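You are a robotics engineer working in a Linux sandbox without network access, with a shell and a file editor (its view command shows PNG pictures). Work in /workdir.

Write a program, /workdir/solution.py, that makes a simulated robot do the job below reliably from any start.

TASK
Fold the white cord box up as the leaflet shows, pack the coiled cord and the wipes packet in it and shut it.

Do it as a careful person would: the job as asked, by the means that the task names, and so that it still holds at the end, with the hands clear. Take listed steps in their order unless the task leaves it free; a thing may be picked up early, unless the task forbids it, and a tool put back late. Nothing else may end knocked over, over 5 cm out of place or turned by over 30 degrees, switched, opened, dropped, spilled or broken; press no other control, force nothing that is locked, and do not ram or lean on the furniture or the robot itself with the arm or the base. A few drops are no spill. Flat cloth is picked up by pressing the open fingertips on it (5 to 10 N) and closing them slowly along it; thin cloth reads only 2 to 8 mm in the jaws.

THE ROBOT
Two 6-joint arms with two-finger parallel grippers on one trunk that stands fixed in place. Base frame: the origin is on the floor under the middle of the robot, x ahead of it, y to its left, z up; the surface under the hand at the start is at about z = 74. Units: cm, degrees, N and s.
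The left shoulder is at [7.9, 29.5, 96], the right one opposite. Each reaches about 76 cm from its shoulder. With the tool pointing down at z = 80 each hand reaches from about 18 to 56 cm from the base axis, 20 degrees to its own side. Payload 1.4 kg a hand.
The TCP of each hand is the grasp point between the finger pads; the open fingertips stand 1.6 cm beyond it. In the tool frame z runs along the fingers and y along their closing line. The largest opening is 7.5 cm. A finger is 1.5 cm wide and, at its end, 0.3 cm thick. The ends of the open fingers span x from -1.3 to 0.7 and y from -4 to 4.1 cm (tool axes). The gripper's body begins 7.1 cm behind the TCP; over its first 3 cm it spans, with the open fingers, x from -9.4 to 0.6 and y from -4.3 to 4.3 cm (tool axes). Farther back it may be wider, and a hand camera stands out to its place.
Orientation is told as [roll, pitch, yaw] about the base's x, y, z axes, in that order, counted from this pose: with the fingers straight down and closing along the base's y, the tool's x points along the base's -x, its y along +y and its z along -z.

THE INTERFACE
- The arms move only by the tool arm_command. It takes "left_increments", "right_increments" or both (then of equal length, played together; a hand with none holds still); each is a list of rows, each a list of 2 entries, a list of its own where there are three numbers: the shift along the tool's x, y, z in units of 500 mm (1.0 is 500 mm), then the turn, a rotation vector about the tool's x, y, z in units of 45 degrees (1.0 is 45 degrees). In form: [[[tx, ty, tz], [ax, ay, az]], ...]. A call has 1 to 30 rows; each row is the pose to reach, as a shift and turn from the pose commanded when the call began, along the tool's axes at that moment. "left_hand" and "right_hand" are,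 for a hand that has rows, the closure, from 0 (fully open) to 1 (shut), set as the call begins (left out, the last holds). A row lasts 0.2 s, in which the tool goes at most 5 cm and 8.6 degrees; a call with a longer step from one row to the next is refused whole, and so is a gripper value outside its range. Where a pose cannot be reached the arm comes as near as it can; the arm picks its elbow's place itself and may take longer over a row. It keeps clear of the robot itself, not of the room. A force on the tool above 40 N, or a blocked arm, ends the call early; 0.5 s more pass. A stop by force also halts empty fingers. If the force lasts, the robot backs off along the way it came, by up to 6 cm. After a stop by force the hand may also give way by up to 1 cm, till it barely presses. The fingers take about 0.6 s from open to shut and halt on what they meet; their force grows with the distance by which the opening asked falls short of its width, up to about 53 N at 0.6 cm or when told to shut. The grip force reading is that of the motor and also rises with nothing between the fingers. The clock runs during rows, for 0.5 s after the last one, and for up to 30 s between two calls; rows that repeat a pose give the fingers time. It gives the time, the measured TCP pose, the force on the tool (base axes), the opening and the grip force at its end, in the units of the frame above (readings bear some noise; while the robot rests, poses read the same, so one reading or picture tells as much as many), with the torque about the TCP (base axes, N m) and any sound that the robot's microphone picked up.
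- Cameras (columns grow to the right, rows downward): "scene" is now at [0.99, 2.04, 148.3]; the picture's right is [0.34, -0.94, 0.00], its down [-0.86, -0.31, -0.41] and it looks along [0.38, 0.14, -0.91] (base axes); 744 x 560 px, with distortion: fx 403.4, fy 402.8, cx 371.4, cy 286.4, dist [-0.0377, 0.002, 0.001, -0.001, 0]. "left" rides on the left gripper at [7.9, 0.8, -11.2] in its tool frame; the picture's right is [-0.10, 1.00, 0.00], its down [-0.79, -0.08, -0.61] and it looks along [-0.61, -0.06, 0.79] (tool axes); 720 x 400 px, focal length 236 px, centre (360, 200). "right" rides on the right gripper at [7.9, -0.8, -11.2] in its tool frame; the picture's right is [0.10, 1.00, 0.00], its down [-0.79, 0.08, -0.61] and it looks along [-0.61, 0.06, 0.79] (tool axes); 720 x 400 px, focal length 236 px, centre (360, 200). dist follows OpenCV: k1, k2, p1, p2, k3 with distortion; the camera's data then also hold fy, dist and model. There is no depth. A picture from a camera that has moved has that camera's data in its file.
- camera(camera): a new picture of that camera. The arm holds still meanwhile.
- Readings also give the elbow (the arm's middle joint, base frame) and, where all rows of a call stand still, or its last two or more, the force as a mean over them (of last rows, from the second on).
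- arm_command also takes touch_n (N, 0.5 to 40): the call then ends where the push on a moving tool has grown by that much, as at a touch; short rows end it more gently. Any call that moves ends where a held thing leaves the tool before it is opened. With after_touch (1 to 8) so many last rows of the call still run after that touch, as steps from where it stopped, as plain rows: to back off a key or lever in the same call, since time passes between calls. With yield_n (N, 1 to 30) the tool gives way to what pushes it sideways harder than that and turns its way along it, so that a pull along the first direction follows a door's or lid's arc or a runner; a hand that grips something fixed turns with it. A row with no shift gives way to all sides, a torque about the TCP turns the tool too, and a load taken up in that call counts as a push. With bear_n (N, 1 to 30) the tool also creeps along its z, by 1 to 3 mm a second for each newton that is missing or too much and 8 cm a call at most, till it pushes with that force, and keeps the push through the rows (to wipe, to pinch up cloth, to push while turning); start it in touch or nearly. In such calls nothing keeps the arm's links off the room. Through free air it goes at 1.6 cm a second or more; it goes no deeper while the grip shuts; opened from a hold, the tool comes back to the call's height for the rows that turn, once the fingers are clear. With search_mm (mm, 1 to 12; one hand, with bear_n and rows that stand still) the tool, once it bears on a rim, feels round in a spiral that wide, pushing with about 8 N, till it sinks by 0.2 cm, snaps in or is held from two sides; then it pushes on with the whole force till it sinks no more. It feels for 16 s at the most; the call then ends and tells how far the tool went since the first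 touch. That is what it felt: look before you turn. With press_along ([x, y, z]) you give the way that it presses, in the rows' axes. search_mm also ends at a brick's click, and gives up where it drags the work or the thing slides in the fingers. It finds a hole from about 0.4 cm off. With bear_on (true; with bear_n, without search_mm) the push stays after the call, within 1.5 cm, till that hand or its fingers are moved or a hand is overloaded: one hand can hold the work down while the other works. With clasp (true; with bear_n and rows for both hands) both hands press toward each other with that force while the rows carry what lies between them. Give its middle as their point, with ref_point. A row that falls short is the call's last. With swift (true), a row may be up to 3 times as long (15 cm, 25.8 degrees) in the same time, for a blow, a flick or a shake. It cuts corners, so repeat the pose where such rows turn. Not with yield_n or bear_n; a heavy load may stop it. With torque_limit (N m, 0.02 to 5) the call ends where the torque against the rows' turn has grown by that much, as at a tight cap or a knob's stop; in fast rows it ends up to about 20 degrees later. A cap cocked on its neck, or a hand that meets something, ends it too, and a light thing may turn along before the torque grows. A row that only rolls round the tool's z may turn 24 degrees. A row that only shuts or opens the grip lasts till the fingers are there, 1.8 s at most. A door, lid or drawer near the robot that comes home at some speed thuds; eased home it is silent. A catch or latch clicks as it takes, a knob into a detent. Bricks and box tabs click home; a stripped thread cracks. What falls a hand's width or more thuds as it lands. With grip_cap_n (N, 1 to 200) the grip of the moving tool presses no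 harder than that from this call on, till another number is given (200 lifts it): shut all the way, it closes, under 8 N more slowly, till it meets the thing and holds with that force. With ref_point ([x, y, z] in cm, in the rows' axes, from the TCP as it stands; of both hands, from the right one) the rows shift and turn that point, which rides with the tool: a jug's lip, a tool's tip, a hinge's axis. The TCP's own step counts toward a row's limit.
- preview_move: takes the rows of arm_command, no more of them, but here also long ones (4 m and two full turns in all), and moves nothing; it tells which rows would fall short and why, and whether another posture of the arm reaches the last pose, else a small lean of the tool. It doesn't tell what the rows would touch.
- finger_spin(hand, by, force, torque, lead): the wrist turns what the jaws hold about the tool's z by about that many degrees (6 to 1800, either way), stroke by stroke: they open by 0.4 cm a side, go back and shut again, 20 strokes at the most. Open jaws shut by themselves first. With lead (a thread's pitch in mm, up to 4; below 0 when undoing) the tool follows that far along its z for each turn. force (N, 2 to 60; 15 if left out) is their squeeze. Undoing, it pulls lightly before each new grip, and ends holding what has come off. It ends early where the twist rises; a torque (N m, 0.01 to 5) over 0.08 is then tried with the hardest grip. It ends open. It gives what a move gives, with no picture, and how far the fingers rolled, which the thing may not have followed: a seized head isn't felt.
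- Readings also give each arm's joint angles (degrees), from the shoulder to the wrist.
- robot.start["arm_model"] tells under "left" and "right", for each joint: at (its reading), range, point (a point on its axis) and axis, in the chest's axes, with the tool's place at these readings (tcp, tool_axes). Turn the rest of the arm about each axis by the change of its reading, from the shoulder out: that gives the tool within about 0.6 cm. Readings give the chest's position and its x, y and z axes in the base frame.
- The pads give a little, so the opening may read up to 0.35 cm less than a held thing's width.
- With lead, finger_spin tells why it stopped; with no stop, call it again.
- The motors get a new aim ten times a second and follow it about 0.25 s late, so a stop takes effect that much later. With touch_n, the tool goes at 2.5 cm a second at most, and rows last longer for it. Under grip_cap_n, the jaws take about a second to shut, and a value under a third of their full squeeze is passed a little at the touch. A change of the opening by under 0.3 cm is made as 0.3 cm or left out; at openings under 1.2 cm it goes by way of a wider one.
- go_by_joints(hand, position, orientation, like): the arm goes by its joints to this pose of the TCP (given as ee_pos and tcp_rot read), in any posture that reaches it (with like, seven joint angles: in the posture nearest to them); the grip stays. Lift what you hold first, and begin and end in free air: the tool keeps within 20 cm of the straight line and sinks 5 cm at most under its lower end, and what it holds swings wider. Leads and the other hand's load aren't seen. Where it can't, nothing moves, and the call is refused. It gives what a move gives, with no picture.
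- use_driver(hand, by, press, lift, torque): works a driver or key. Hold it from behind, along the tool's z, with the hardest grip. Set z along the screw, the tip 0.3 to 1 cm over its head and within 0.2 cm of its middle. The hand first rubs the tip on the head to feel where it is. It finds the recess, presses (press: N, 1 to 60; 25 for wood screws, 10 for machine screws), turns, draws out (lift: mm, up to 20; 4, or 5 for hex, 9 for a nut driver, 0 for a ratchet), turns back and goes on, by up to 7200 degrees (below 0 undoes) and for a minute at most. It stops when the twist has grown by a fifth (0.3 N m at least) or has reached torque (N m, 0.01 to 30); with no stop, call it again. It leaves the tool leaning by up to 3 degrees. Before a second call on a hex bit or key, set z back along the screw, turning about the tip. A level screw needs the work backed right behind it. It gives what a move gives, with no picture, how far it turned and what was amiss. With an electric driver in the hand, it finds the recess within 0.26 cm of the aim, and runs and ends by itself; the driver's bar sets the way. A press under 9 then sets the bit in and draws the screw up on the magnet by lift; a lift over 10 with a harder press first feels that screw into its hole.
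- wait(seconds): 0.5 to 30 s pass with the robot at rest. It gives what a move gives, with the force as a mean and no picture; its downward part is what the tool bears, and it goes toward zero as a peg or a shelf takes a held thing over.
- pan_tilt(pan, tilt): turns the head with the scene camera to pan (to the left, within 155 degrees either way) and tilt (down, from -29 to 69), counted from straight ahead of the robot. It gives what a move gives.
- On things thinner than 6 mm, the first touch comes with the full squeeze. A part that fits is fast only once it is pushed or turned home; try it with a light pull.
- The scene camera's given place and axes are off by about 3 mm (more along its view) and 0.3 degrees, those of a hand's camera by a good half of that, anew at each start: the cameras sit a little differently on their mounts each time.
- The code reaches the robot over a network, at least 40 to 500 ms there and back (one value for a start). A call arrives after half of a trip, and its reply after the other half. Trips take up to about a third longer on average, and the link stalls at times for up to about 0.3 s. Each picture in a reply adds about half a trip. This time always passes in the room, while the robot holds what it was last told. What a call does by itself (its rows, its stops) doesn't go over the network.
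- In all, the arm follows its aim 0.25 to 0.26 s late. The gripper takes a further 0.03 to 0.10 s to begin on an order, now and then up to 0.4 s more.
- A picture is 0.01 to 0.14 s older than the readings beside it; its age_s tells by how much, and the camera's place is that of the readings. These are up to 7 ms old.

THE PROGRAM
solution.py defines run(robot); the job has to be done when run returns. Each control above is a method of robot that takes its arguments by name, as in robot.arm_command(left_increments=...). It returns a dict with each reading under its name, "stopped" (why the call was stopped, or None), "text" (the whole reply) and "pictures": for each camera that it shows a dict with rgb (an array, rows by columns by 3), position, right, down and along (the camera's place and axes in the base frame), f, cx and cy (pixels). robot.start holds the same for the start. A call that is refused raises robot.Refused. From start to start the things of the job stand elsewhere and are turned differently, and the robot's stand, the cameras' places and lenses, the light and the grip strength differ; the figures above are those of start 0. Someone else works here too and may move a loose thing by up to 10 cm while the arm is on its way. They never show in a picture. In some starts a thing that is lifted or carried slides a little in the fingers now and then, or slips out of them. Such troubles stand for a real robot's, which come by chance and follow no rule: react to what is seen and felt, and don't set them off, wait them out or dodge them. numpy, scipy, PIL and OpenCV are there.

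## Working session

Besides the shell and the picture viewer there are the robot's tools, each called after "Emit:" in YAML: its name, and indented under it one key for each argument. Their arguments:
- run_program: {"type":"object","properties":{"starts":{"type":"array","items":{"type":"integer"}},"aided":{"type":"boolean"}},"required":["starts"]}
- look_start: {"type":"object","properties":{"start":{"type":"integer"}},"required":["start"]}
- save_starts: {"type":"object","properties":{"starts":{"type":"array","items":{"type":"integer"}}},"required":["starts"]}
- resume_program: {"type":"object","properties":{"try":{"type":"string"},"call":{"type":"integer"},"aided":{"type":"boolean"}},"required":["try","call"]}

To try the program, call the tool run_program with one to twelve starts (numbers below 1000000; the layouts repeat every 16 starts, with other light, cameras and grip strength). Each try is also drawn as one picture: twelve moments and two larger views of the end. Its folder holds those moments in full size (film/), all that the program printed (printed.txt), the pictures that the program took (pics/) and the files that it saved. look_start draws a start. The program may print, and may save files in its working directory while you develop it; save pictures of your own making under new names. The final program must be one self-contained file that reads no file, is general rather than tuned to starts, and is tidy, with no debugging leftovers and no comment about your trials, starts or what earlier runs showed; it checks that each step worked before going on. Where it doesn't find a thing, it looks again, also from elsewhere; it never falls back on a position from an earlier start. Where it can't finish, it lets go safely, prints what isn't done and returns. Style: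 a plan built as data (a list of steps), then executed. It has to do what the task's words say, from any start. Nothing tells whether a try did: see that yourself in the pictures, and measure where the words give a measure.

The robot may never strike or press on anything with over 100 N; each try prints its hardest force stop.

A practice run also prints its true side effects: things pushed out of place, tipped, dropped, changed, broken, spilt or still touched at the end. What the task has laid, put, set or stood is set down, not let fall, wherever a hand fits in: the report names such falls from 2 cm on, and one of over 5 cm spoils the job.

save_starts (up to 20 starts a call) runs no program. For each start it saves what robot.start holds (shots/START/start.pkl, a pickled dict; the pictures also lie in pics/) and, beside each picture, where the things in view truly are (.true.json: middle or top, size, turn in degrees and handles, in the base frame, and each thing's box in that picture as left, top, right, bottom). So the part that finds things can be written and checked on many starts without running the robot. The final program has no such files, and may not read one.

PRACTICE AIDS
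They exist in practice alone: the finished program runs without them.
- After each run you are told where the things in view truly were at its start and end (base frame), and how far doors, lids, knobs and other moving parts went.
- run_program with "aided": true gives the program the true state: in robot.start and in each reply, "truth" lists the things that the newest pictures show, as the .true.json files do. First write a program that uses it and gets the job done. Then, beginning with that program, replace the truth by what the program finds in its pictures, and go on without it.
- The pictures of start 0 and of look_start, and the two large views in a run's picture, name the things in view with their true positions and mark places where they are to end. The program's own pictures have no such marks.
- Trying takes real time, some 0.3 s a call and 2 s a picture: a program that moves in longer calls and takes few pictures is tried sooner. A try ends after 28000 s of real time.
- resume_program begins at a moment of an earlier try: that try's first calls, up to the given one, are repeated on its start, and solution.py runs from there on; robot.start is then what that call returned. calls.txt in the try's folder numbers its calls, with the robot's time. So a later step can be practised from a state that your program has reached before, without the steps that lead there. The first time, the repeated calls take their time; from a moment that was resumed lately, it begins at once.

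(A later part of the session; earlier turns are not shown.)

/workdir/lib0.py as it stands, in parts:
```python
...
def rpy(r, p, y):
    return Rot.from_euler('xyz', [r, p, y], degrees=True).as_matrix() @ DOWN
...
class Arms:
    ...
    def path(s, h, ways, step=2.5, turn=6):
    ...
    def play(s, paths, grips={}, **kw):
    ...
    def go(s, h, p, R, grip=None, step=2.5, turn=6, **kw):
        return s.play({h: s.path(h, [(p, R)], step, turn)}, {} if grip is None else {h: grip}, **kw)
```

Emit:
run_program:
  starts: [4]
  aided: true

```text
start 4: the program ran to its end; ended at 11 s after 11 calls; force stops 0; side effects: none; picture: runs/002_start4/film.png
truly, at the start (base frame, cm): white cord box middle [37.6, 4.7, 74.1], turned -91.0 degrees; coiled cord middle [48.0, 26.0, 74.8], turned 103.0 degrees; white cord box inside top [37.8, 4.7, 74.3], turned -91.0 degrees; wipes packet middle [33.4, -21.0, 74.8], turned 142.0 degrees; white cord box right front ear middle [28.6, -6.0, 74.1], turned to -0.0 degrees (shut 90.0, open 0.0); white cord box right side middle [37.5, -6.1, 74.1], turned to -0.0 degrees (shut 90.0, open 0.0); white cord box right back ear middle [46.0, -6.1, 74.1], turned to 0.0 degrees (shut 90.0, open 0.0); white cord box front wall middle [29.0, 4.8, 74.1], turned to -0.0 degrees (shut 90.0, open 0.0); white cord box left front ear middle [28.9, 15.5, 74.1], turned to -0.0 degrees (shut 90.0, open 0.0); white cord box wall top middle [26.3, 4.8, 74.1], turned to -0.0 degrees (shut 90.0, open 0.0); white cord box inner wall middle [23.6, 4.8, 74.1], turned to 0.0 degrees (shut 90.0, open 0.0); white cord box left side middle [37.7, 15.5, 74.1], turned to -0.0 degrees (shut 90.0, open 0.0); white cord box back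 wall middle [46.2, 4.6, 74.1], turned to -0.0 degrees (shut 90.0, open 0.0); white cord box right lid wing middle [54.5, -5.2, 74.1], turned to 0.0 degrees (shut 90.0, open 0.0); white cord box left back ear middle [46.3, 15.3, 74.1], turned to 0.0 degrees (shut 90.0, open 0.0); white cord box lid middle [54.3, 4.5, 74.1], turned to -0.0 degrees (shut 90.0, open 0.0)
truly, at the end (base frame, cm): white cord box middle [37.6, 4.7, 74.1], turned -91.0 degrees; coiled cord middle [48.0, 26.0, 74.8], turned 103.0 degrees; white cord box inside top [37.8, 4.7, 74.3], turned -91.0 degrees; wipes packet middle [33.4, -21.0, 74.8], turned 142.0 degrees; white cord box left back ear middle [46.3, 15.3, 74.1], turned to 0.0 degrees (shut 90.0, open 0.0); white cord box left lid wing middle [54.7, 14.2, 74.1], turned to 0.0 degrees (shut 90.0, open 0.0); white cord box back wall middle [46.2, 4.6, 74.1], turned to -0.0 degrees (shut 90.0, open 0.0); white cord box lid middle [54.3, 4.5, 74.1], turned to -0.0 degrees (shut 90.0, open 0.0); white cord box left side middle [37.7, 15.5, 74.1], turned to -0.0 degrees (shut 90.0, open 0.0); orange patch cord middle [34.3, -41.0, 74.2]; white cord box lid flap middle [62.0, 4.4, 74.1], turned to 0.0 degrees (shut 90.0, open 0.0); white cord box left front ear middle [28.9, 15.5, 74.1], turned to -0.0 degrees (shut 90.0, open 0.0); white cord box right lid wing middle [54.5, -5.2, 74.1], turned to 0.0 degrees (shut 90.0, open 0.0); white cord box right back ear middle [46.0, -6.1, 74.1], turned to 0.0 degrees (shut 90.0, open 0.0); blue patch cord middle [33.9, -50.4, 74.2]; white cord box front wall middle [29.0, 4.8, 74.1], turned to -0.0 degrees (shut 90.0, open 0.0)
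truly, parts that move: white cord box right front ear turns from 90 (shut) to 0 (open) degrees: -0 at the start, -0 to -0 on the way, -0 at the end; white cord box right side turns from 90 (shut) to 0 (open) degrees: -0 at the start, -0 to -0 on the way, -0 at the end; white cord box right back ear turns from 90 (shut) to 0 (open) degrees: 0 at the start, 0 to 0 on the way, 0 at the end; white cord box front wall turns from 90 (shut) to 0 (open) degrees: -0 at the start, -0 to -0 on the way, -0 at the end; white cord box left front ear turns from 90 (shut) to 0 (open) degrees: -0 at the start, -0 to -0 on the way, -0 at the end; white cord box wall top turns from 90 (shut) to 0 (open) degrees: -0 at the start, -0 to -0 on the way, -0 at the end; white cord box inner wall turns from 90 (shut) to 0 (open) degrees: 0 at the start, 0 to 0 on the way, 0 at the end; white cord box left side turns from 90 (shut) to 0 (open) degrees: -0 at the start, -0 to -0 on the way, -0 at the end
ft_elbow: [27.61, 21.39, 111.6]
left hand out of reach, approached as far as the arm can: row 4 (row 4: the arm can't take that pose from this posture; short by 1.6 cm and 0.0 degrees)
right_ee_pos: [29.88, -35.0, 99.34]
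right_tcp_rot: [-0.1, 1.0, -0.3]
right_ft_force: [-0.8, 1.4, -3.7]
right_ft_torque: [-0.08, -0.04, -0.05]
right_gripper_width: 7.5
right_grasp_force: 0.0
right_joint angles: [-9.9, 4.2, 0.0, 97.4, 79.4, 90.3, -9.6]
right_elbow: [9.9, -30.69, 122.31]
left joints allow a turn about the tool's z of: [0.0, -10.0]
chest position: [-0.02, -0.02, 95.99]
chest axes: [[1.0, 0.0, 0.0], [0.0, 1.0, 0.0], [0.0, 0.0, 1.0]]
head pan, tilt: [0.0, 55.1]
time: 8.6
left_ee_pos: [56.68, 11.65, 100.89]
left_tcp_rot: [-0.4, -31.8, 0.7]
left_ft_force: [-6.1, 2.3, -2.6]
left_ft_torque: [0.0, -0.09, 0.02]
left_gripper_width: 7.5
left_grasp_force: 0.2
left_joint angles: [21.9, 54.8, 0.0, 19.2, 76.0, 101.3, 19.4]
left_elbow: [27.9, 21.21, 111.21]
left hand out of reach, approached as far as the arm can: row 1 (row 1: the arm can't take that pose from this posture; short by 3.7 cm and 0.0 degrees)
right_ee_pos: [29.89, -35.0, 99.35]
right_tcp_rot: [-0.1, 1.0, -0.3]
right_ft_force: [-0.9, 0.8, -3.3]
right_ft_torque: [-0.04, -0.05, -0.05]
right_gripper_width: 7.5
right_grasp_force: 0.0
right_joint angles: [-9.9, 4.2, 0.0, 97.4, 79.4, 90.3, -9.6]
right_elbow: [9.9, -30.69, 122.31]
left joints allow a turn about the tool's z of: [10.0, -100.0]
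chest position: [-0.02, -0.02, 95.99]
chest axes: [[1.0, 0.0, 0.0], [0.0, 1.0, 0.0], [0.0, 0.0, 1.0]]
head pan, tilt: [0.0, 55.1]
time: 10.4
left_ee_pos: [48.03, 13.62, 94.54]
left_tcp_rot: [-0.6, -6.1, -0.4]
left_ft_force: [9.4, -3.9, 0.4]
left_ft_torque: [-0.08, -0.5, -0.04]
left_gripper_width: 7.5
left_grasp_force: 0.0
left_joint angles: [19.9, 49.9, 0.0, 40.4, 83.7, 91.5, 19.5]
left_elbow: [26.91, 22.4, 113.01]
left hand out of reach, approached as far as the arm can: row 6 (row 6: joint 4 at its end (1 is at the shoulder); short by 2.1 cm and 6.0 degrees)
right_ee_pos: [29.9, -34.99, 99.37]
right_tcp_rot: [-0.1, 1.0, -0.3]
right_ft_force: [-0.6, 1.3, -2.9]
right_ft_torque: [-0.02, -0.13, -0.07]
right_gripper_width: 7.5
right_grasp_force: 0.1
right_joint angles: [-9.9, 4.2, 0.0, 97.3, 79.4, 90.3, -9.6]
right_elbow: [9.9, -30.69, 122.31]
left joints allow a turn about the tool's z of: [140.0, -100.0]
chest position: [-0.02, -0.02, 95.99]
chest axes: [[1.0, 0.0, 0.0], [0.0, 1.0, 0.0], [0.0, 0.0, 1.0]]
head pan, tilt: [0.0, 55.1]
```

```bash
cd /workdir; ls -R runs/002_start4; head -60 runs/002_start4/printed.txt; cat runs/002_start4/calls.txt
```

```text
runs/002_start4:
calls.txt
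film
film.png
pics
printed.txt
solution.py

runs/002_start4/film:
00_0s.png
01_0s.png
02_4s.png
03_4s.png
04_4s.png
05_4s.png
06_10s.png
07_10s.png
08_10s.png
09_10s.png
10_11s.png
11_11s.png

runs/002_start4/pics:
000_left.json
000_left.png
000_right.json
000_right.png
000_scene.json
000_scene.png
003_scene.json
003_scene.png
005_left.json
005_left.png
007_left.json
007_left.png
009_left.json
009_left.png
012_left.json
012_left.png
time: 2.9
left_ee_pos: [29.62, 34.8, 99.81]
left_tcp_rot: [-0.3, 0.2, 0.1]
left_ft_force: [-3.8, -0.5, -2.6]
left_ft_torque: [0.0, -0.03, 0.06]
left_gripper_width: 7.5
left_grasp_force: 0.1
left_joint angles: [-9.9, 2.9, 0.0, 97.6, 79.8, 89.7, -9.8]
left_elbow: [9.3, 30.61, 122.39]
right_ee_pos: [29.94, -34.93, 99.27]
right_tcp_rot: [-0.2, 1.0, -0.8]
right_ft_force: [-1.1, 1.1, -4.3]
right_ft_torque: [-0.04, -0.08, -0.03]
right_gripper_width: 7.5
right_grasp_force: 0.0
right_joint angles: [-9.8, 4.2, 0.0, 97.5, 79.2, 90.3, -9.0]
right_elbow: [9.9, -30.69, 122.31]
left joints allow a turn about the tool's z of: [110.0, -130.0]
right joints allow a turn about the tool's z of: [130.0, -110.0]
chest position: [-0.02, -0.02, 95.99]
chest axes: [[1.0, 0.0, 0.0], [0.0, 1.0, 0.0], [0.0, 0.0, 1.0]]
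head pan, tilt: [9.5, 61.8]
dict_keys(['stopped', 'text', 'time', 'left_ee_pos', 'left_tcp_rot', 'left_ft_force', 'left_ft_torque', 'left_gripper_width', 'left_grasp_force', 'left_joint angles', 'left_elbow', 'right_ee_pos', 'right_tcp_rot', 'right_ft_force', 'right_ft_torque', 'right_gripper_width', 'right_grasp_force', 'right_joint angles', 'right_elbow', "left joints allow a turn about the tool's z of", "right joints allow a turn about the tool's z of", 'chest position', 'chest axes', 'head pan, tilt', 'truth', 'pictures']) dict_keys([])
time: 4.0
left_ee_pos: [29.62, 34.8, 99.81]
left_tcp_rot: [-0.3, 0.2, 0.0]
left_ft_force: [-3.9, -0.9, -3.2]
left_ft_torque: [-0.04, 0.0, 0.01]
left_gripper_width: 7.5
left_grasp_force: 0.1
left_joint angles: [-9.8, 2.9, 0.0, 97.5, 79.8, 89.8, -9.8]
left_elbow: [9.3, 30.61, 122.39]
right_ee_pos: [29.86, -34.99, 99.3]
right_tcp_rot: [-0.1, 1.1, -0.3]
right_ft_force: [-1.0, 0.8, -3.7]
right_ft_torque: [-0.06, -0.04, -0.04]
right_gripper_width: 7.5
right_grasp_force: 0.0
right_joint angles: [-9.8, 4.2, 0.0, 97.5, 79.4, 90.3, -9.6]
right_elbow: [9.9, -30.69, 122.31]
chest position: [-0.02, -0.02, 95.99]
chest axes: [[1.0, 0.0, 0.0], [0.0, 1.0, 0.0], [0.0, 0.0, 1.0]]
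head pan, tilt: [0.0, 55.1]
dict_keys([])
taken
time: 6.3
left_ee_pos: [44.0, 10.34, 100.06]
left_tcp_rot: [-0.4, -28.1, -1.3]
left_ft_force: [-4.7, 3.7, -3.0]
left_ft_torque: [0.05, 0.12, -0.09]
left_gripper_width: 7.5
left_grasp_force: 0.0
left_joint angles: [29.7, 19.9, 0.0, 77.8, 57.0, 102.7, 25.5]
left_elbow: [15.49, 24.48, 120.8]
right_ee_pos: [29.87, -35.0, 99.32]
right_tcp_rot: [-0.1, 1.1, -0.3]
right_ft_force: [-1.0, 1.6, -3.9]
right_ft_torque: [-0.01, -0.07, -0.03]
right_gripper_width: 7.5
right_grasp_force: 0.1
1 2.9 s arm_command
2 4.0 s pan_tilt
3 4.1 s camera
4 6.3 s arm_command
5 6.3 s camera
6 7.7 s arm_command
7 7.8 s camera
8 8.6 s arm_command
9 8.6 s camera
10 10.4 s arm_command
11 10.5 s camera
```

View /workdir/runs/002_start4/film.png

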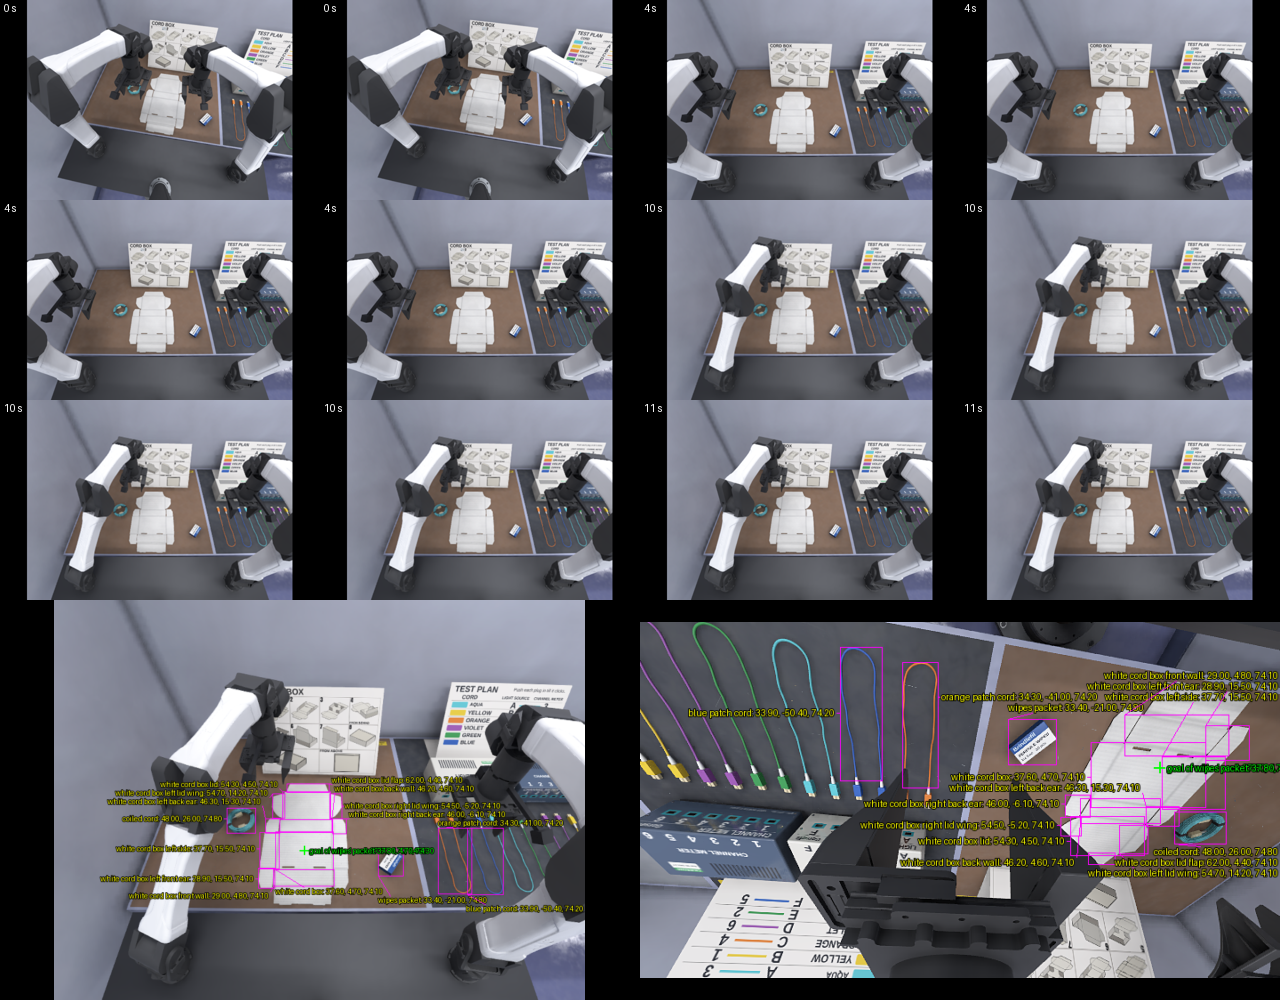

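```bash
cd /workdir; python3 -c "
from PIL import Image
im=Image.new('RGB',(1440,800))
for i,n in enumerate(['005','007','009','012']):
    im.paste(Image.open(f'runs/002_start4/pics/{n}_left.png').rotate(180),((i%2)*720,(i//2)*400))
im.save('v/a.png')
"
```

```text
(no output)
```

View /workdir/v/a.png

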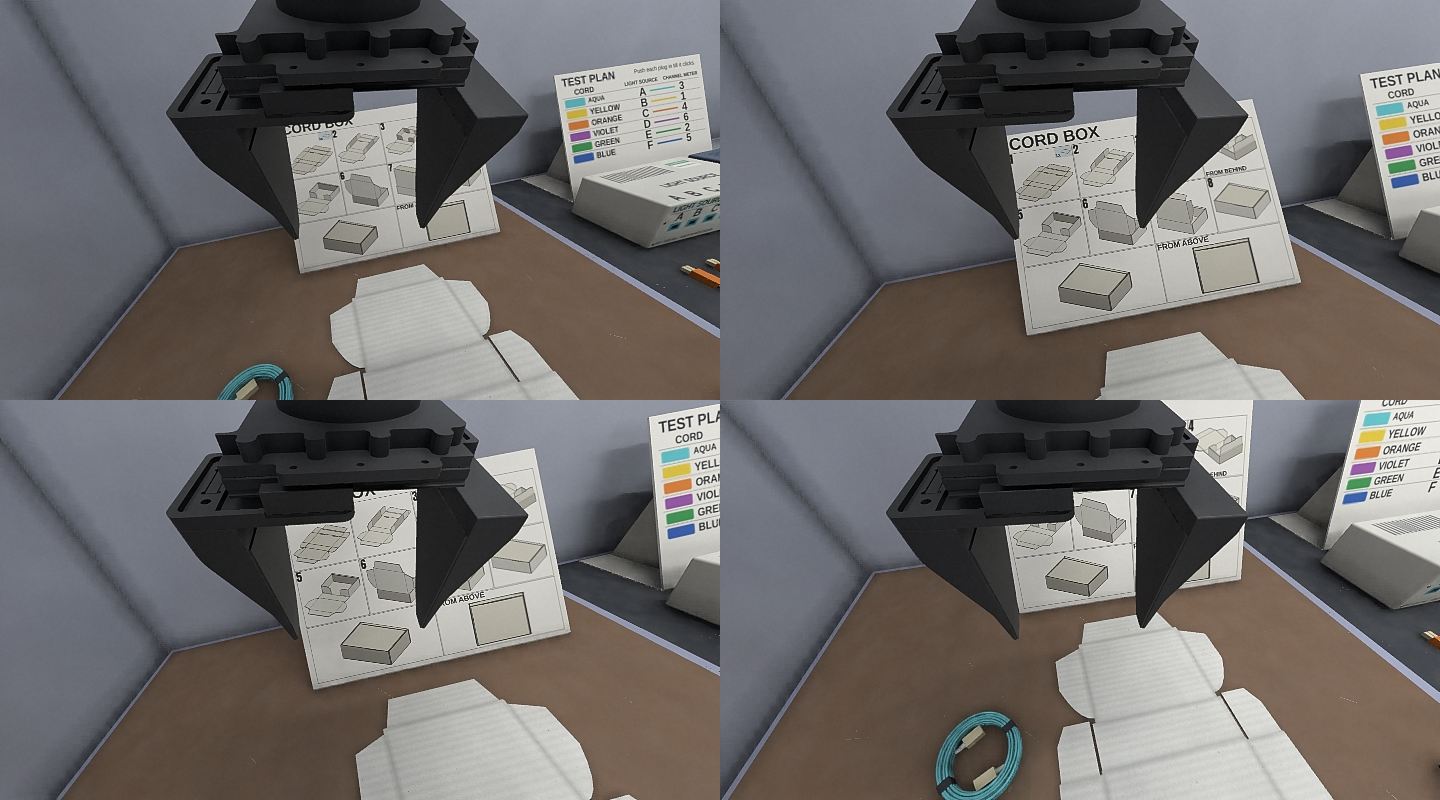

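```bash
cd /workdir; cat > kin.py <<'E'
import numpy as np, pickle
from scipy.spatial.transform import Rotation as Rot
from lib0 import rpy,to_rpy
class Kin:
    def __init__(s,m,chest=(0,0,96)):
        idx=[0,1,3,4,5,6]
        s.at=np.array(m['at'])[idx]; s.rng=np.array(m['range'])[idx]
        s.P=np.array(m['point'])[idx]+chest; s.A=np.array(m['axis'])[idx]; s.A/=np.linalg.norm(s.A,axis=1)[:,None]
        s.tcp=np.array(m['tcp'])+chest; s.T=Rot.from_matrix(np.array(m['tool_axes']).T).as_matrix()
    def fk(s,q,full=False):
        R=np.eye(3);t=np.zeros(3);Ps=[];As=[]
        for i in range(6):
            a=s.A[i];th=np.radians(q[i]-s.at[i])
            Ps.append(R@s.P[i]+t);As.append(R@a)
            K=np.array([[0,-a[2],a[1]],[a[2],0,-a[0]],[-a[1],a[0],0]])
            Ri=np.eye(3)+np.sin(th)*K+(1-np.cos(th))*K@K
            t=t+R@(s.P[i]-Ri@s.P[i]);R=R@Ri
        if full: return R@s.tcp+t,R@s.T,np.array(Ps),np.array(As)
        return R@s.tcp+t,R@s.T
    def ik(s,p,R,q=None,it=60):
        q=s.at.copy() if q is None else np.array(q,float)
        for k in range(it):
            pp,RR,Ps,As=s.fk(q,True)
            e=np.r_[p-pp,15*Rot.from_matrix(R@RR.T).as_rotvec()]
            if np.linalg.norm(e)<1e-3:break
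            J=np.r_[np.cross(As,pp-Ps).T,15*As.T]
            d=np.linalg.solve(J.T@J+0.5*np.eye(6),J.T@e)
            d*=min(1,0.4/np.abs(d).max())
            q=np.clip(q+np.degrees(d),s.rng[:,0],s.rng[:,1])
        return q,np.linalg.norm(e[:3]),np.degrees(np.linalg.norm(e[3:])/15)
d=pickle.load(open('/workdir/shots/0/start.pkl','rb'))
K={h:Kin(d['arm_model'][h]) for h in('left','right')}
if __name__=='__main__':
    print(K['left'].fk([21.9,54.8,19.2,76.0,101.3,19.4]))
    print(K['left'].ik(np.array([44,10.34,100.06]),rpy(-.4,-28.1,-1.3)))
    for pitch in (-60,-45,-30,-15,0,15,30):
        print('pitch',pitch)
        for z in (76,82,90):
            print(z,[ (y,[x for x in range(10,90) if K['left'].ik(np.array([x,y,z]),rpy(0,pitch,0))[1]<0.05][::1][0::1].__getitem__(slice(None,None,1)).__repr__().split(',')[0],max([x for x in range(10,90,2) if K['left'].ik(np.array([x,y,z]),rpy(0,pitch,0))[1]<0.05] or [0])) for y in (20,0,-15)])
E
time python3 kin.py
```

```text
(array([ 56.66570515,  11.59568746, 100.88103113]), array([[-0.84915793, -0.00757688,  0.52808466],
       [-0.00960391,  0.99995328, -0.00109585],
       [-0.52805169, -0.00600223, -0.84919102]]))
(array([ 29.73463798,  19.85236897,  77.85722249,  56.96723418,
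       102.59879717,  25.49794526]), np.float64(7.295892150592282e-06), np.float64(5.780573127702163e-05))
pitch -60
76 [(20, '[16', 76), (0, '[11', 68), (-15, '[10', 56)]
82 [(20, '[16', 76), (0, '[11', 68), (-15, '[10', 56)]
90 [(20, '[16', 76), (0, '[11', 68), (-15, '[10', 54)]
pitch -45
76 [(20, '[11', 72), (0, '[10', 64), (-15, '[10', 50)]
82 [(20, '[11', 72), (0, '[10', 64), (-15, '[10', 48)]
90 [(20, '[11', 70), (0, '[10', 62), (-15, '[10', 46)]
pitch -30
76 [(20, '[10', 66), (0, '[10', 58), (-15, '[10', 42)]
82 [(20, '[10', 66), (0, '[10', 58), (-15, '[10', 42)]
90 [(20, '[10', 64), (0, '[10', 54), (-15, '[10', 38)]
pitch -15
76 [(20, '[10', 60), (0, '[10', 52), (-15, '[10', 36)]
82 [(20, '[10', 58), (0, '[10', 50), (-15, '[10', 34)]
90 [(20, '[10', 56), (0, '[10', 48), (-15, '[10', 30)]
pitch 0
76 [(20, '[10', 54), (0, '[10', 46), (-15, '[10', 30)]
82 [(20, '[10', 52), (0, '[10', 44), (-15, '[10', 28)]
90 [(20, '[10', 50), (0, '[10', 40), (-15, '[10', 22)]
pitch 15
76 [(20, '[10', 46), (0, '[10', 38), (-15, '[10', 24)]
82 [(20, '[10', 46), (0, '[10', 38), (-15, '[10', 22)]
90 [(20, '[10', 40), (0, '[10', 32), (-15, '[10', 16)]
pitch 30
76 [(20, '[10', 40), (0, '[10', 32), (-15, '[10', 18)]
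82 [(20, '[10', 38), (0, '[10', 30), (-15, '[10', 16)]
90 [(20, '[10', 32), (0, '[10', 24), (-15, '[10', 10)]
real	0m42.610s
user	0m42.759s
sys	0m0.028s
```

```bash
cd /workdir; cat > body.py <<'E'
def run(robot):
    A = Arms(robot)
    r=A.play({'left': A.path('left', [([30, 35, 100], rpy(0, 0, 0))]), 'right': A.path('right', [([30, -35, 100], rpy(0, 0, 0))])},{'left':1})
    r=robot.pan_tilt(pan=0, tilt=50)
    r=robot.camera(camera='scene')
    r=A.go('left',[45,15,108],rpy(0,-60,0),step=4)
    for p in ([52,15,108],[57,15,108],[57,8,108],[57,0,108],[54,0,100],[54,12,100]):
        r=A.go('left',p,rpy(0,-65,0),step=3,touch_n=15); print(r['left_ee_pos'],r['left_tcp_rot'])
        robot.camera(camera='left')
E
cat lib0.py body.py > solution.py
```

```text
(no output)
```

Emit:
run_program:
  starts: [14]

```text
start 14: the program ran to its end; ended at 37 s after 16 calls; force stops 0; side effects: none; picture: runs/003_start14/film.png
truly, at the start (base frame, cm): white cord box middle [28.1, 5.0, 74.1], turned -97.0 degrees; coiled cord middle [41.5, 25.6, 74.8], turned 137.0 degrees; white cord box inside top [28.2, 5.0, 74.3], turned -97.0 degrees; wipes packet middle [34.0, -15.7, 74.8], turned -133.0 degrees; white cord box right side middle [26.7, -5.7, 74.1], turned to 0.0 degrees (shut 90.0, open 0.0); white cord box right back ear middle [35.2, -6.7, 74.1], turned to 0.0 degrees (shut 90.0, open 0.0); white cord box right front ear middle [17.9, -4.5, 74.1], turned to -0.0 degrees (shut 90.0, open 0.0); white cord box back wall middle [36.6, 3.9, 74.1], turned to -0.0 degrees (shut 90.0, open 0.0); white cord box front wall middle [19.5, 6.1, 74.1], turned to -0.0 degrees (shut 90.0, open 0.0); white cord box wall top middle [16.8, 6.4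, 74.1], turned to -0.0 degrees (shut 90.0, open 0.0); white cord box right lid wing middle [43.7, -6.8, 74.1], turned to 0.0 degrees (shut 90.0, open 0.0); white cord box left side middle [29.4, 15.7, 74.1], turned to 0.0 degrees (shut 90.0, open 0.0); white cord box inner wall middle [14.2, 6.8, 74.1], turned to -0.0 degrees (shut 90.0, open 0.0); white cord box left back ear middle [37.9, 14.6, 74.1], turned to 0.0 degrees (shut 90.0, open 0.0); white cord box left front ear middle [20.7, 16.8, 74.1], turned to -0.0 degrees (shut 90.0, open 0.0); white cord box lid middle [44.7, 2.9, 74.1], turned to -0.0 degrees (shut 90.0, open 0.0)
truly, at the end (base frame, cm): white cord box middle [28.1, 5.0, 74.1], turned -97.0 degrees; coiled cord middle [41.5, 25.6, 74.8], turned 137.0 degrees; white cord box inside top [28.2, 5.0, 74.3], turned -97.0 degrees; wipes packet middle [34.0, -15.7, 74.8], turned -133.0 degrees; white cord box left lid wing middle [46.2, 12.5, 74.1], turned to 0.0 degrees (shut 90.0, open 0.0); white cord box lid flap middle [52.3, 1.9, 74.1], turned to 0.0 degrees (shut 90.0, open 0.0); orange patch cord middle [29.3, -36.0, 74.2]; leaflet middle [74.0, 0.8, 87.3], turned -92.0 degrees; white cord box lid middle [44.7, 2.9, 74.1], turned to -0.0 degrees (shut 90.0, open 0.0); blue patch cord middle [28.9, -45.4, 74.2]; white cord box left back ear middle [37.9, 14.6, 74.1], turned to 0.0 degrees (shut 90.0, open 0.0); orange plug middle [42.9, -33.6, 74.5], turned -90.0 degrees; orange plug middle [42.9, -38.4, 74.5], turned -90.0 degrees; blue plug middle [42.5, -43.0, 74.5], turned -90.0 degrees; white cord box back wall middle [36.6, 3.9, 74.1], turned to -0.0 degrees (shut 90.0, open 0.0); blue plug middle [42.5, -47.8, 74.5], turned -90.0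 degrees
truly, parts that move: white cord box right side turns from 90 (shut) to 0 (open) degrees: 0 at the start, 0 to 0 on the way, 0 at the end; white cord box right back ear turns from 90 (shut) to 0 (open) degrees: 0 at the start, 0 to 0 on the way, 0 at the end; white cord box right front ear turns from 90 (shut) to 0 (open) degrees: -0 at the start, -0 to -0 on the way, -0 at the end; white cord box back wall turns from 90 (shut) to 0 (open) degrees: -0 at the start, -0 to -0 on the way, -0 at the end; white cord box front wall turns from 90 (shut) to 0 (open) degrees: -0 at the start, -0 to -0 on the way, -0 at the end; white cord box wall top turns from 90 (shut) to 0 (open) degrees: -0 at the start, -0 to -0 on the way, -0 at the end; white cord box right lid wing turns from 90 (shut) to 0 (open) degrees: 0 at the start, 0 to 0 on the way, 0 at the end; white cord box left side turns from 90 (shut) to 0 (open) degrees: 0 at the start, 0 to 0 on the way, 0 at the end
[51.32, 15.34, 107.53] [0.5, -63.6, -0.1]
[56.51, 14.92, 108.12] [-0.9, -65.2, 1.1]
[56.75, 8.2, 108.36] [-0.2, -65.6, -0.7]
[56.87, 0.08, 108.58] [-0.7, -65.6, -0.2]
[54.01, -0.08, 98.51] [4.0, -62.9, -4.4]
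[54.04, 11.76, 99.1] [1.1, -63.6, -0.5]
```

```bash
cd /workdir; ls runs/003_start14/pics; python3 -c "
from PIL import Image
import glob
im=Image.new('RGB',(1440,1200))
for i,n in enumerate(sorted(glob.glob('runs/003_start14/pics/*left.png'))[1:]):
    im.paste(Image.open(n).rotate(180),((i%2)*720,(i//2)*400))
im.save('v/a.png')
"
```

```text
000_left.json
000_left.png
000_right.json
000_right.png
000_scene.json
000_scene.png
003_scene.json
003_scene.png
007_left.json
007_left.png
009_left.json
009_left.png
012_left.json
012_left.png
014_left.json
014_left.png
017_left.json
017_left.png
020_left.json
020_left.png
```

View /workdir/v/a.png

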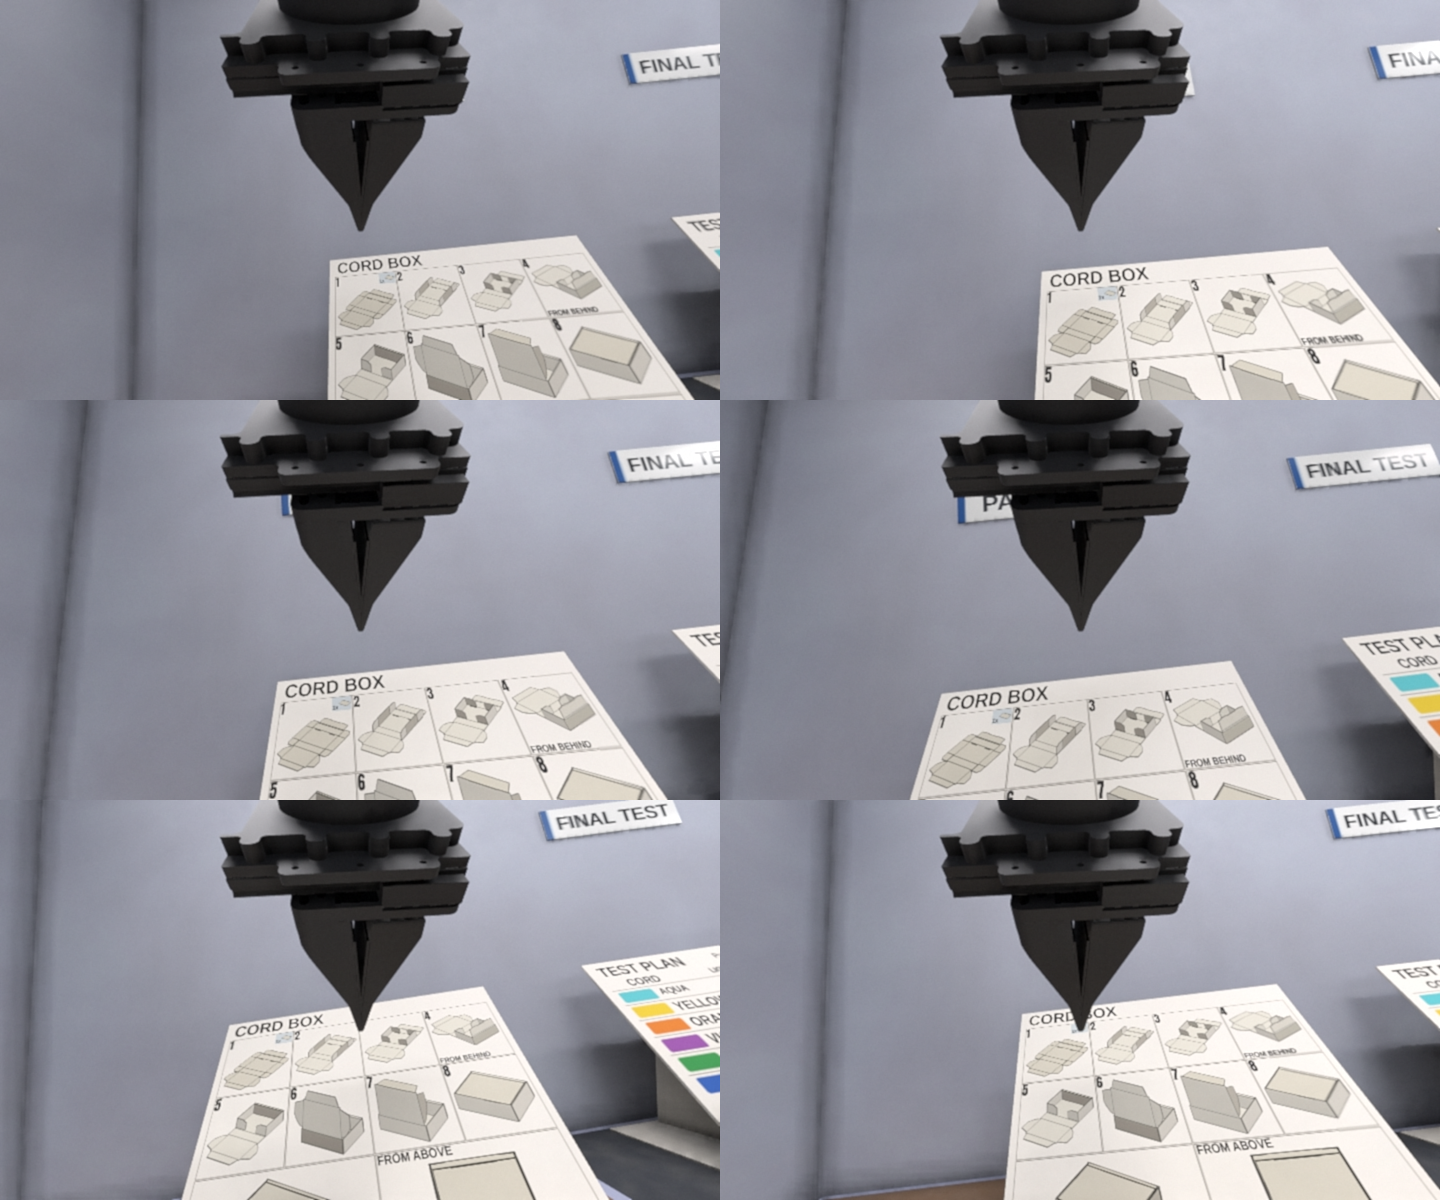

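```bash
cd /workdir; cat > body.py <<'E'
def run(robot):
    A = Arms(robot)
    r=A.play({'left': A.path('left', [([30, 35, 100], rpy(0, 0, 0))]), 'right': A.path('right', [([30, -35, 100], rpy(0, 0, 0))])},{'left':1})
    r=A.go('left',[55,15,108],rpy(0,-65,0),step=4)
    for p in ([70,12,106],[68,4,106],[66,-3,106],[64,-2,97],[66,10,97]):
        r=A.go('left',p,rpy(0,-70,0),step=3); print(r['left_ee_pos'],r['left_tcp_rot'])
        robot.camera(camera='left')
E
cat lib0.py body.py > solution.py
```

```text
(no output)
```

Emit:
run_program:
  starts: [30]

```text
start 30: the program ran to its end; ended at 13 s after 12 calls; force stops 0; side effects: none; picture: runs/004_start30/film.png
truly, at the start (base frame, cm): white cord box middle [28.1, 5.0, 74.1], turned -97.0 degrees; coiled cord middle [41.5, 25.6, 74.8], turned 137.0 degrees; white cord box inside top [28.2, 5.0, 74.3], turned -97.0 degrees; wipes packet middle [34.0, -15.7, 74.8], turned -133.0 degrees; blue patch cord middle [28.9, -45.4, 74.2]; orange patch cord middle [29.3, -36.0, 74.2]; white cord box left side middle [29.4, 15.7, 74.1], turned to 0.0 degrees (shut 90.0, open 0.0); blue plug middle [42.5, -43.0, 74.5], turned -90.0 degrees; blue plug middle [42.5, -47.8, 74.5], turned -90.0 degrees; orange plug middle [42.9, -38.4, 74.5], turned -90.0 degrees; white cord box left back ear middle [37.9, 14.6, 74.1], turned to 0.0 degrees (shut 90.0, open 0.0); white cord box left front ear middle [20.7, 16.8, 74.1], turned to -0.0 degrees (shut 90.0, open 0.0); orange plug middle [42.9, -33.6, 74.5], turned -90.0 degrees; teal plug middle [42.9, -52.4, 74.5], turned -90.0 degrees; white cord box front wall middle [19.5, 6.1, 74.1], turned to -0.0 degrees (shut 90.0, open 0.0);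 white cord box back wall middle [36.6, 3.9, 74.1], turned to -0.0 degrees (shut 90.0, open 0.0)
truly, at the end (base frame, cm): white cord box middle [28.1, 5.0, 74.1], turned -97.0 degrees; coiled cord middle [41.5, 25.6, 74.8], turned 137.0 degrees; white cord box inside top [28.2, 5.0, 74.3], turned -97.0 degrees; wipes packet middle [34.0, -15.7, 74.8], turned -133.0 degrees; leaflet middle [74.0, 0.8, 87.3], turned -92.0 degrees; orange patch cord middle [29.3, -36.0, 74.2]; blue patch cord middle [28.9, -45.4, 74.2]; orange plug middle [42.9, -33.6, 74.5], turned -90.0 degrees; orange plug middle [42.9, -38.4, 74.5], turned -90.0 degrees; white cord box lid flap middle [52.3, 1.9, 74.1], turned to 0.0 degrees (shut 90.0, open 0.0); blue plug middle [42.5, -43.0, 74.5], turned -90.0 degrees; white cord box left lid wing middle [46.2, 12.4, 74.1], turned to 0.0 degrees (shut 90.0, open 0.0); blue plug middle [42.5, -47.8, 74.5], turned -90.0 degrees; teal plug middle [42.9, -52.4, 74.5], turned -90.0 degrees; white cord box lid middle [44.7, 2.9, 74.1], turned to -0.0 degrees (shut 90.0, open 0.0); light source middle [56.8, -46.0, 78.6], turned -90.0 degrees
truly, parts that move: white cord box left side turns from 90 (shut) to 0 (open) degrees: 0 at the start, 0 to 0 on the way, 0 at the end; white cord box left back ear turns from 90 (shut) to 0 (open) degrees: 0 at the start, 0 to 0 on the way, 0 at the end; white cord box left front ear turns from 90 (shut) to 0 (open) degrees: -0 at the start, -0 to -0 on the way, -0 at the end; white cord box front wall turns from 90 (shut) to 0 (open) degrees: -0 at the start, -0 to -0 on the way, -0 at the end; white cord box back wall turns from 90 (shut) to 0 (open) degrees: -0 at the start, -0 to -0 on the way, -0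 at the end; white cord box left lid wing turns from 90 (shut) to 0 (open) degrees: 0 at the start, 0 to 0 on the way, 0 at the end; white cord box lid flap turns from 90 (shut) to 0 (open) degrees: 0 at the start, 0 to 0 on the way, 0 at the end; white cord box lid turns from 90 (shut) to 0 (open) degrees: -0 at the start, -0 to -0 on the way, -0 at the end
[69.56, 11.73, 106.53] [-3.4, -71.1, 3.6]
[67.79, 3.39, 106.84] [-1.8, -71.3, -0.1]
[66.7, 0.34, 106.62] [-1.0, -70.8, -0.1]
[64.44, 1.67, 93.77] [7.1, -65.4, -7.4]
[66.96, 13.38, 95.44] [0.4, -68.4, 1.0]
```

```bash
cd /workdir; python3 -c "
from PIL import Image
import glob
im=Image.new('RGB',(1440,1200))
for i,n in enumerate(sorted(glob.glob('runs/004_start30/pics/*left.png'))[1:]):
    im.paste(Image.open(n).rotate(180),((i%2)*720,(i//2)*400))
im.save('v/a.png')
"
```

```text
(no output)
```

View /workdir/v/a.png

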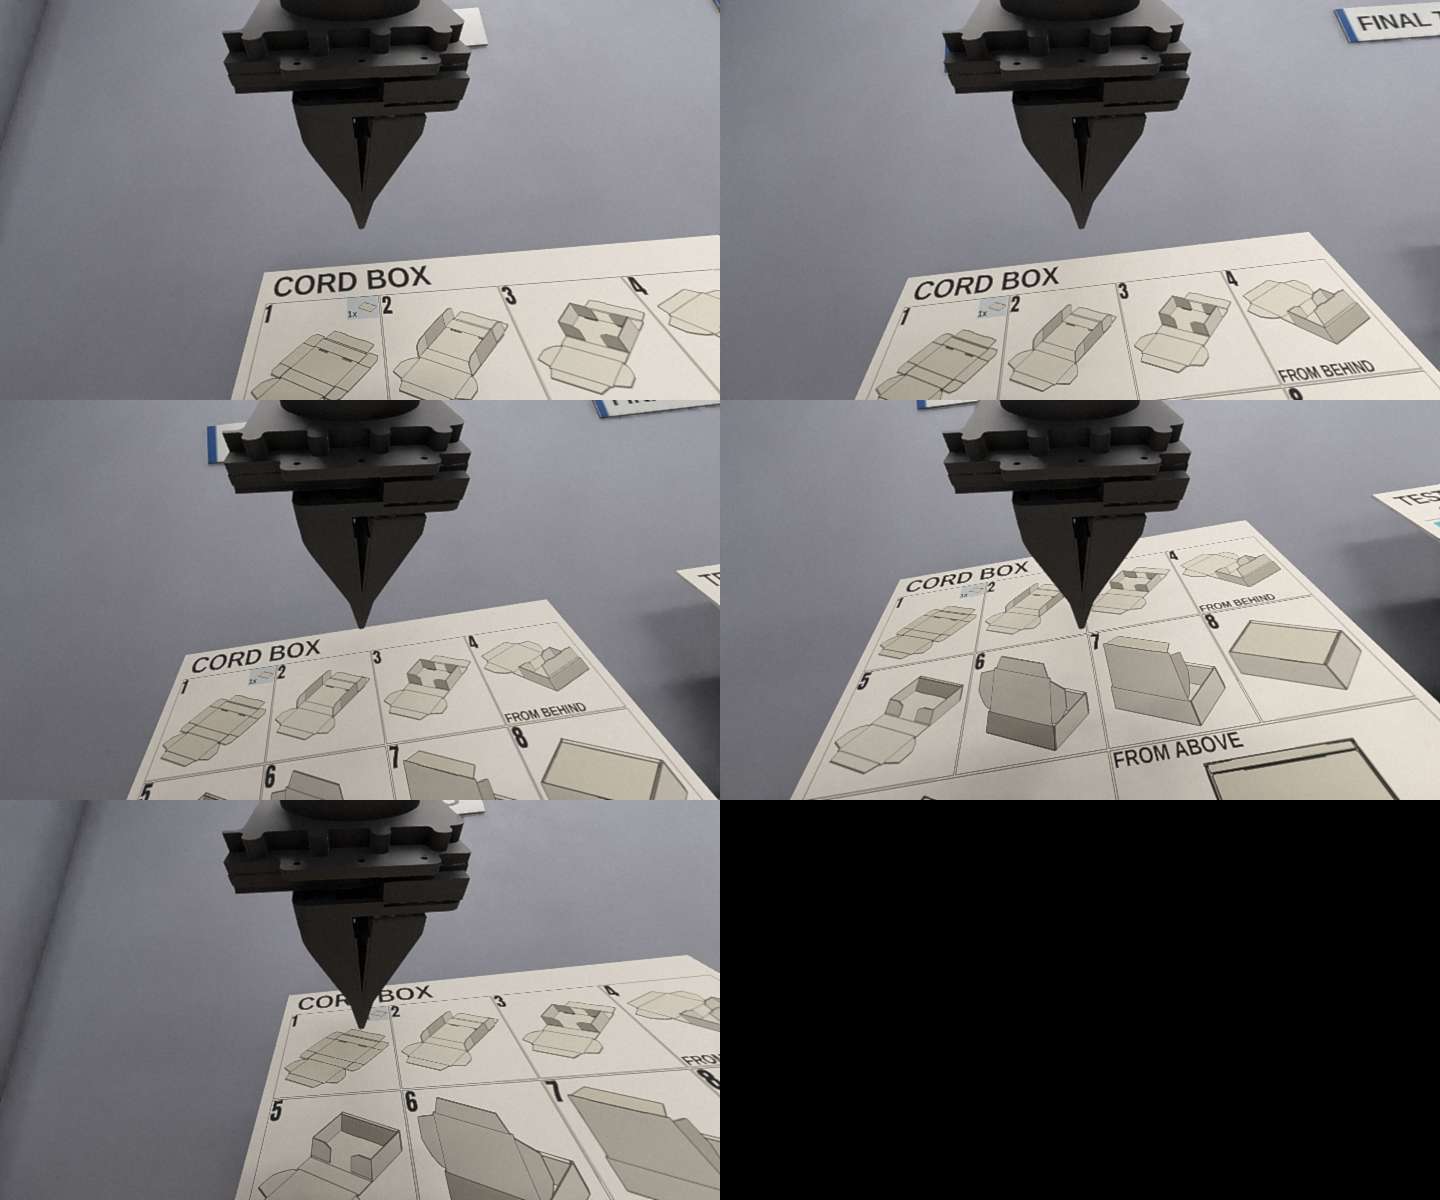

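```bash
cd /workdir; python3 -c "
from PIL import Image
import glob
F=sorted(glob.glob('runs/004_start30/pics/*left.png'))[1:]
im=Image.new('RGB',(1400,1100))
im.paste(Image.open(F[1]).rotate(180).crop((390,270,670,390)).resize((1400,600),Image.BICUBIC),(0,0))
im.paste(Image.open(F[3]).rotate(180).crop((240,205,660,355)).resize((1400,500),Image.BICUBIC),(0,600))
im.save('v/a.png')
"
```

```text
(no output)
```

View /workdir/v/a.png

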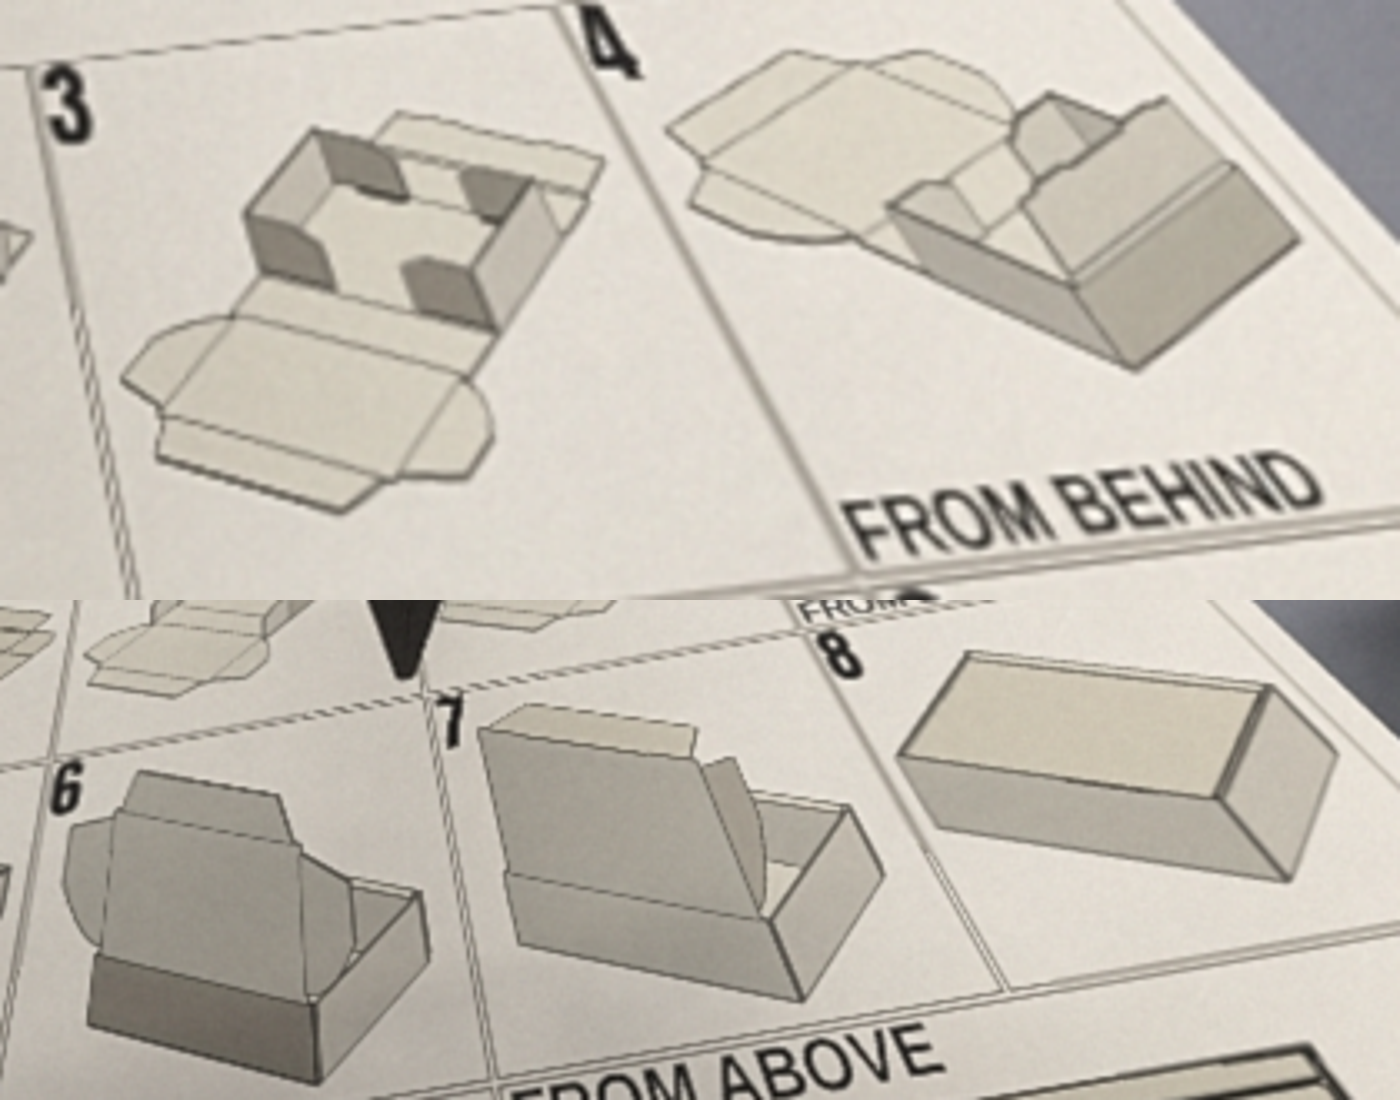

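```bash
cd /workdir; cat > body.py <<'E'
def run(robot):
    A = Arms(robot)
    r=A.play({'left': A.path('left', [([30, 35, 100], rpy(0, 0, 0))]), 'right': A.path('right', [([30, -35, 100], rpy(0, 0, 0))])},{'left':1,'right':0})
    r=robot.pan_tilt(pan=5, tilt=60)
    r=robot.camera(camera='scene')
    for p,o in (([30,15,88],(0,15,0)),([40,14,84],(0,10,0)),([52,14,82],(0,0,0)),([30,5,84],(0,15,0))):
        r=A.go('left',p,rpy(*o),step=3); print(r['left_ee_pos'],r['left_tcp_rot'])
        robot.camera(camera='left')
    r=A.go('left',[30,35,100],rpy(0,0,0),step=3)
    # look at right hand from the left hand
    r=A.play({'left': A.path('left', [([28, 6, 92], rpy(-50, 0, 0)@Rot.from_euler('z',90,degrees=True).as_matrix())]), 'right': A.path('right', [([30, -12, 92], rpy(0, 0, 0))])},{'left':1,'right':0})
    print(r['text'])
    robot.camera(camera='left');robot.camera(camera='right');robot.camera(camera='scene')
E
cat lib0.py body.py > solution.py
```

```text
(no output)
```

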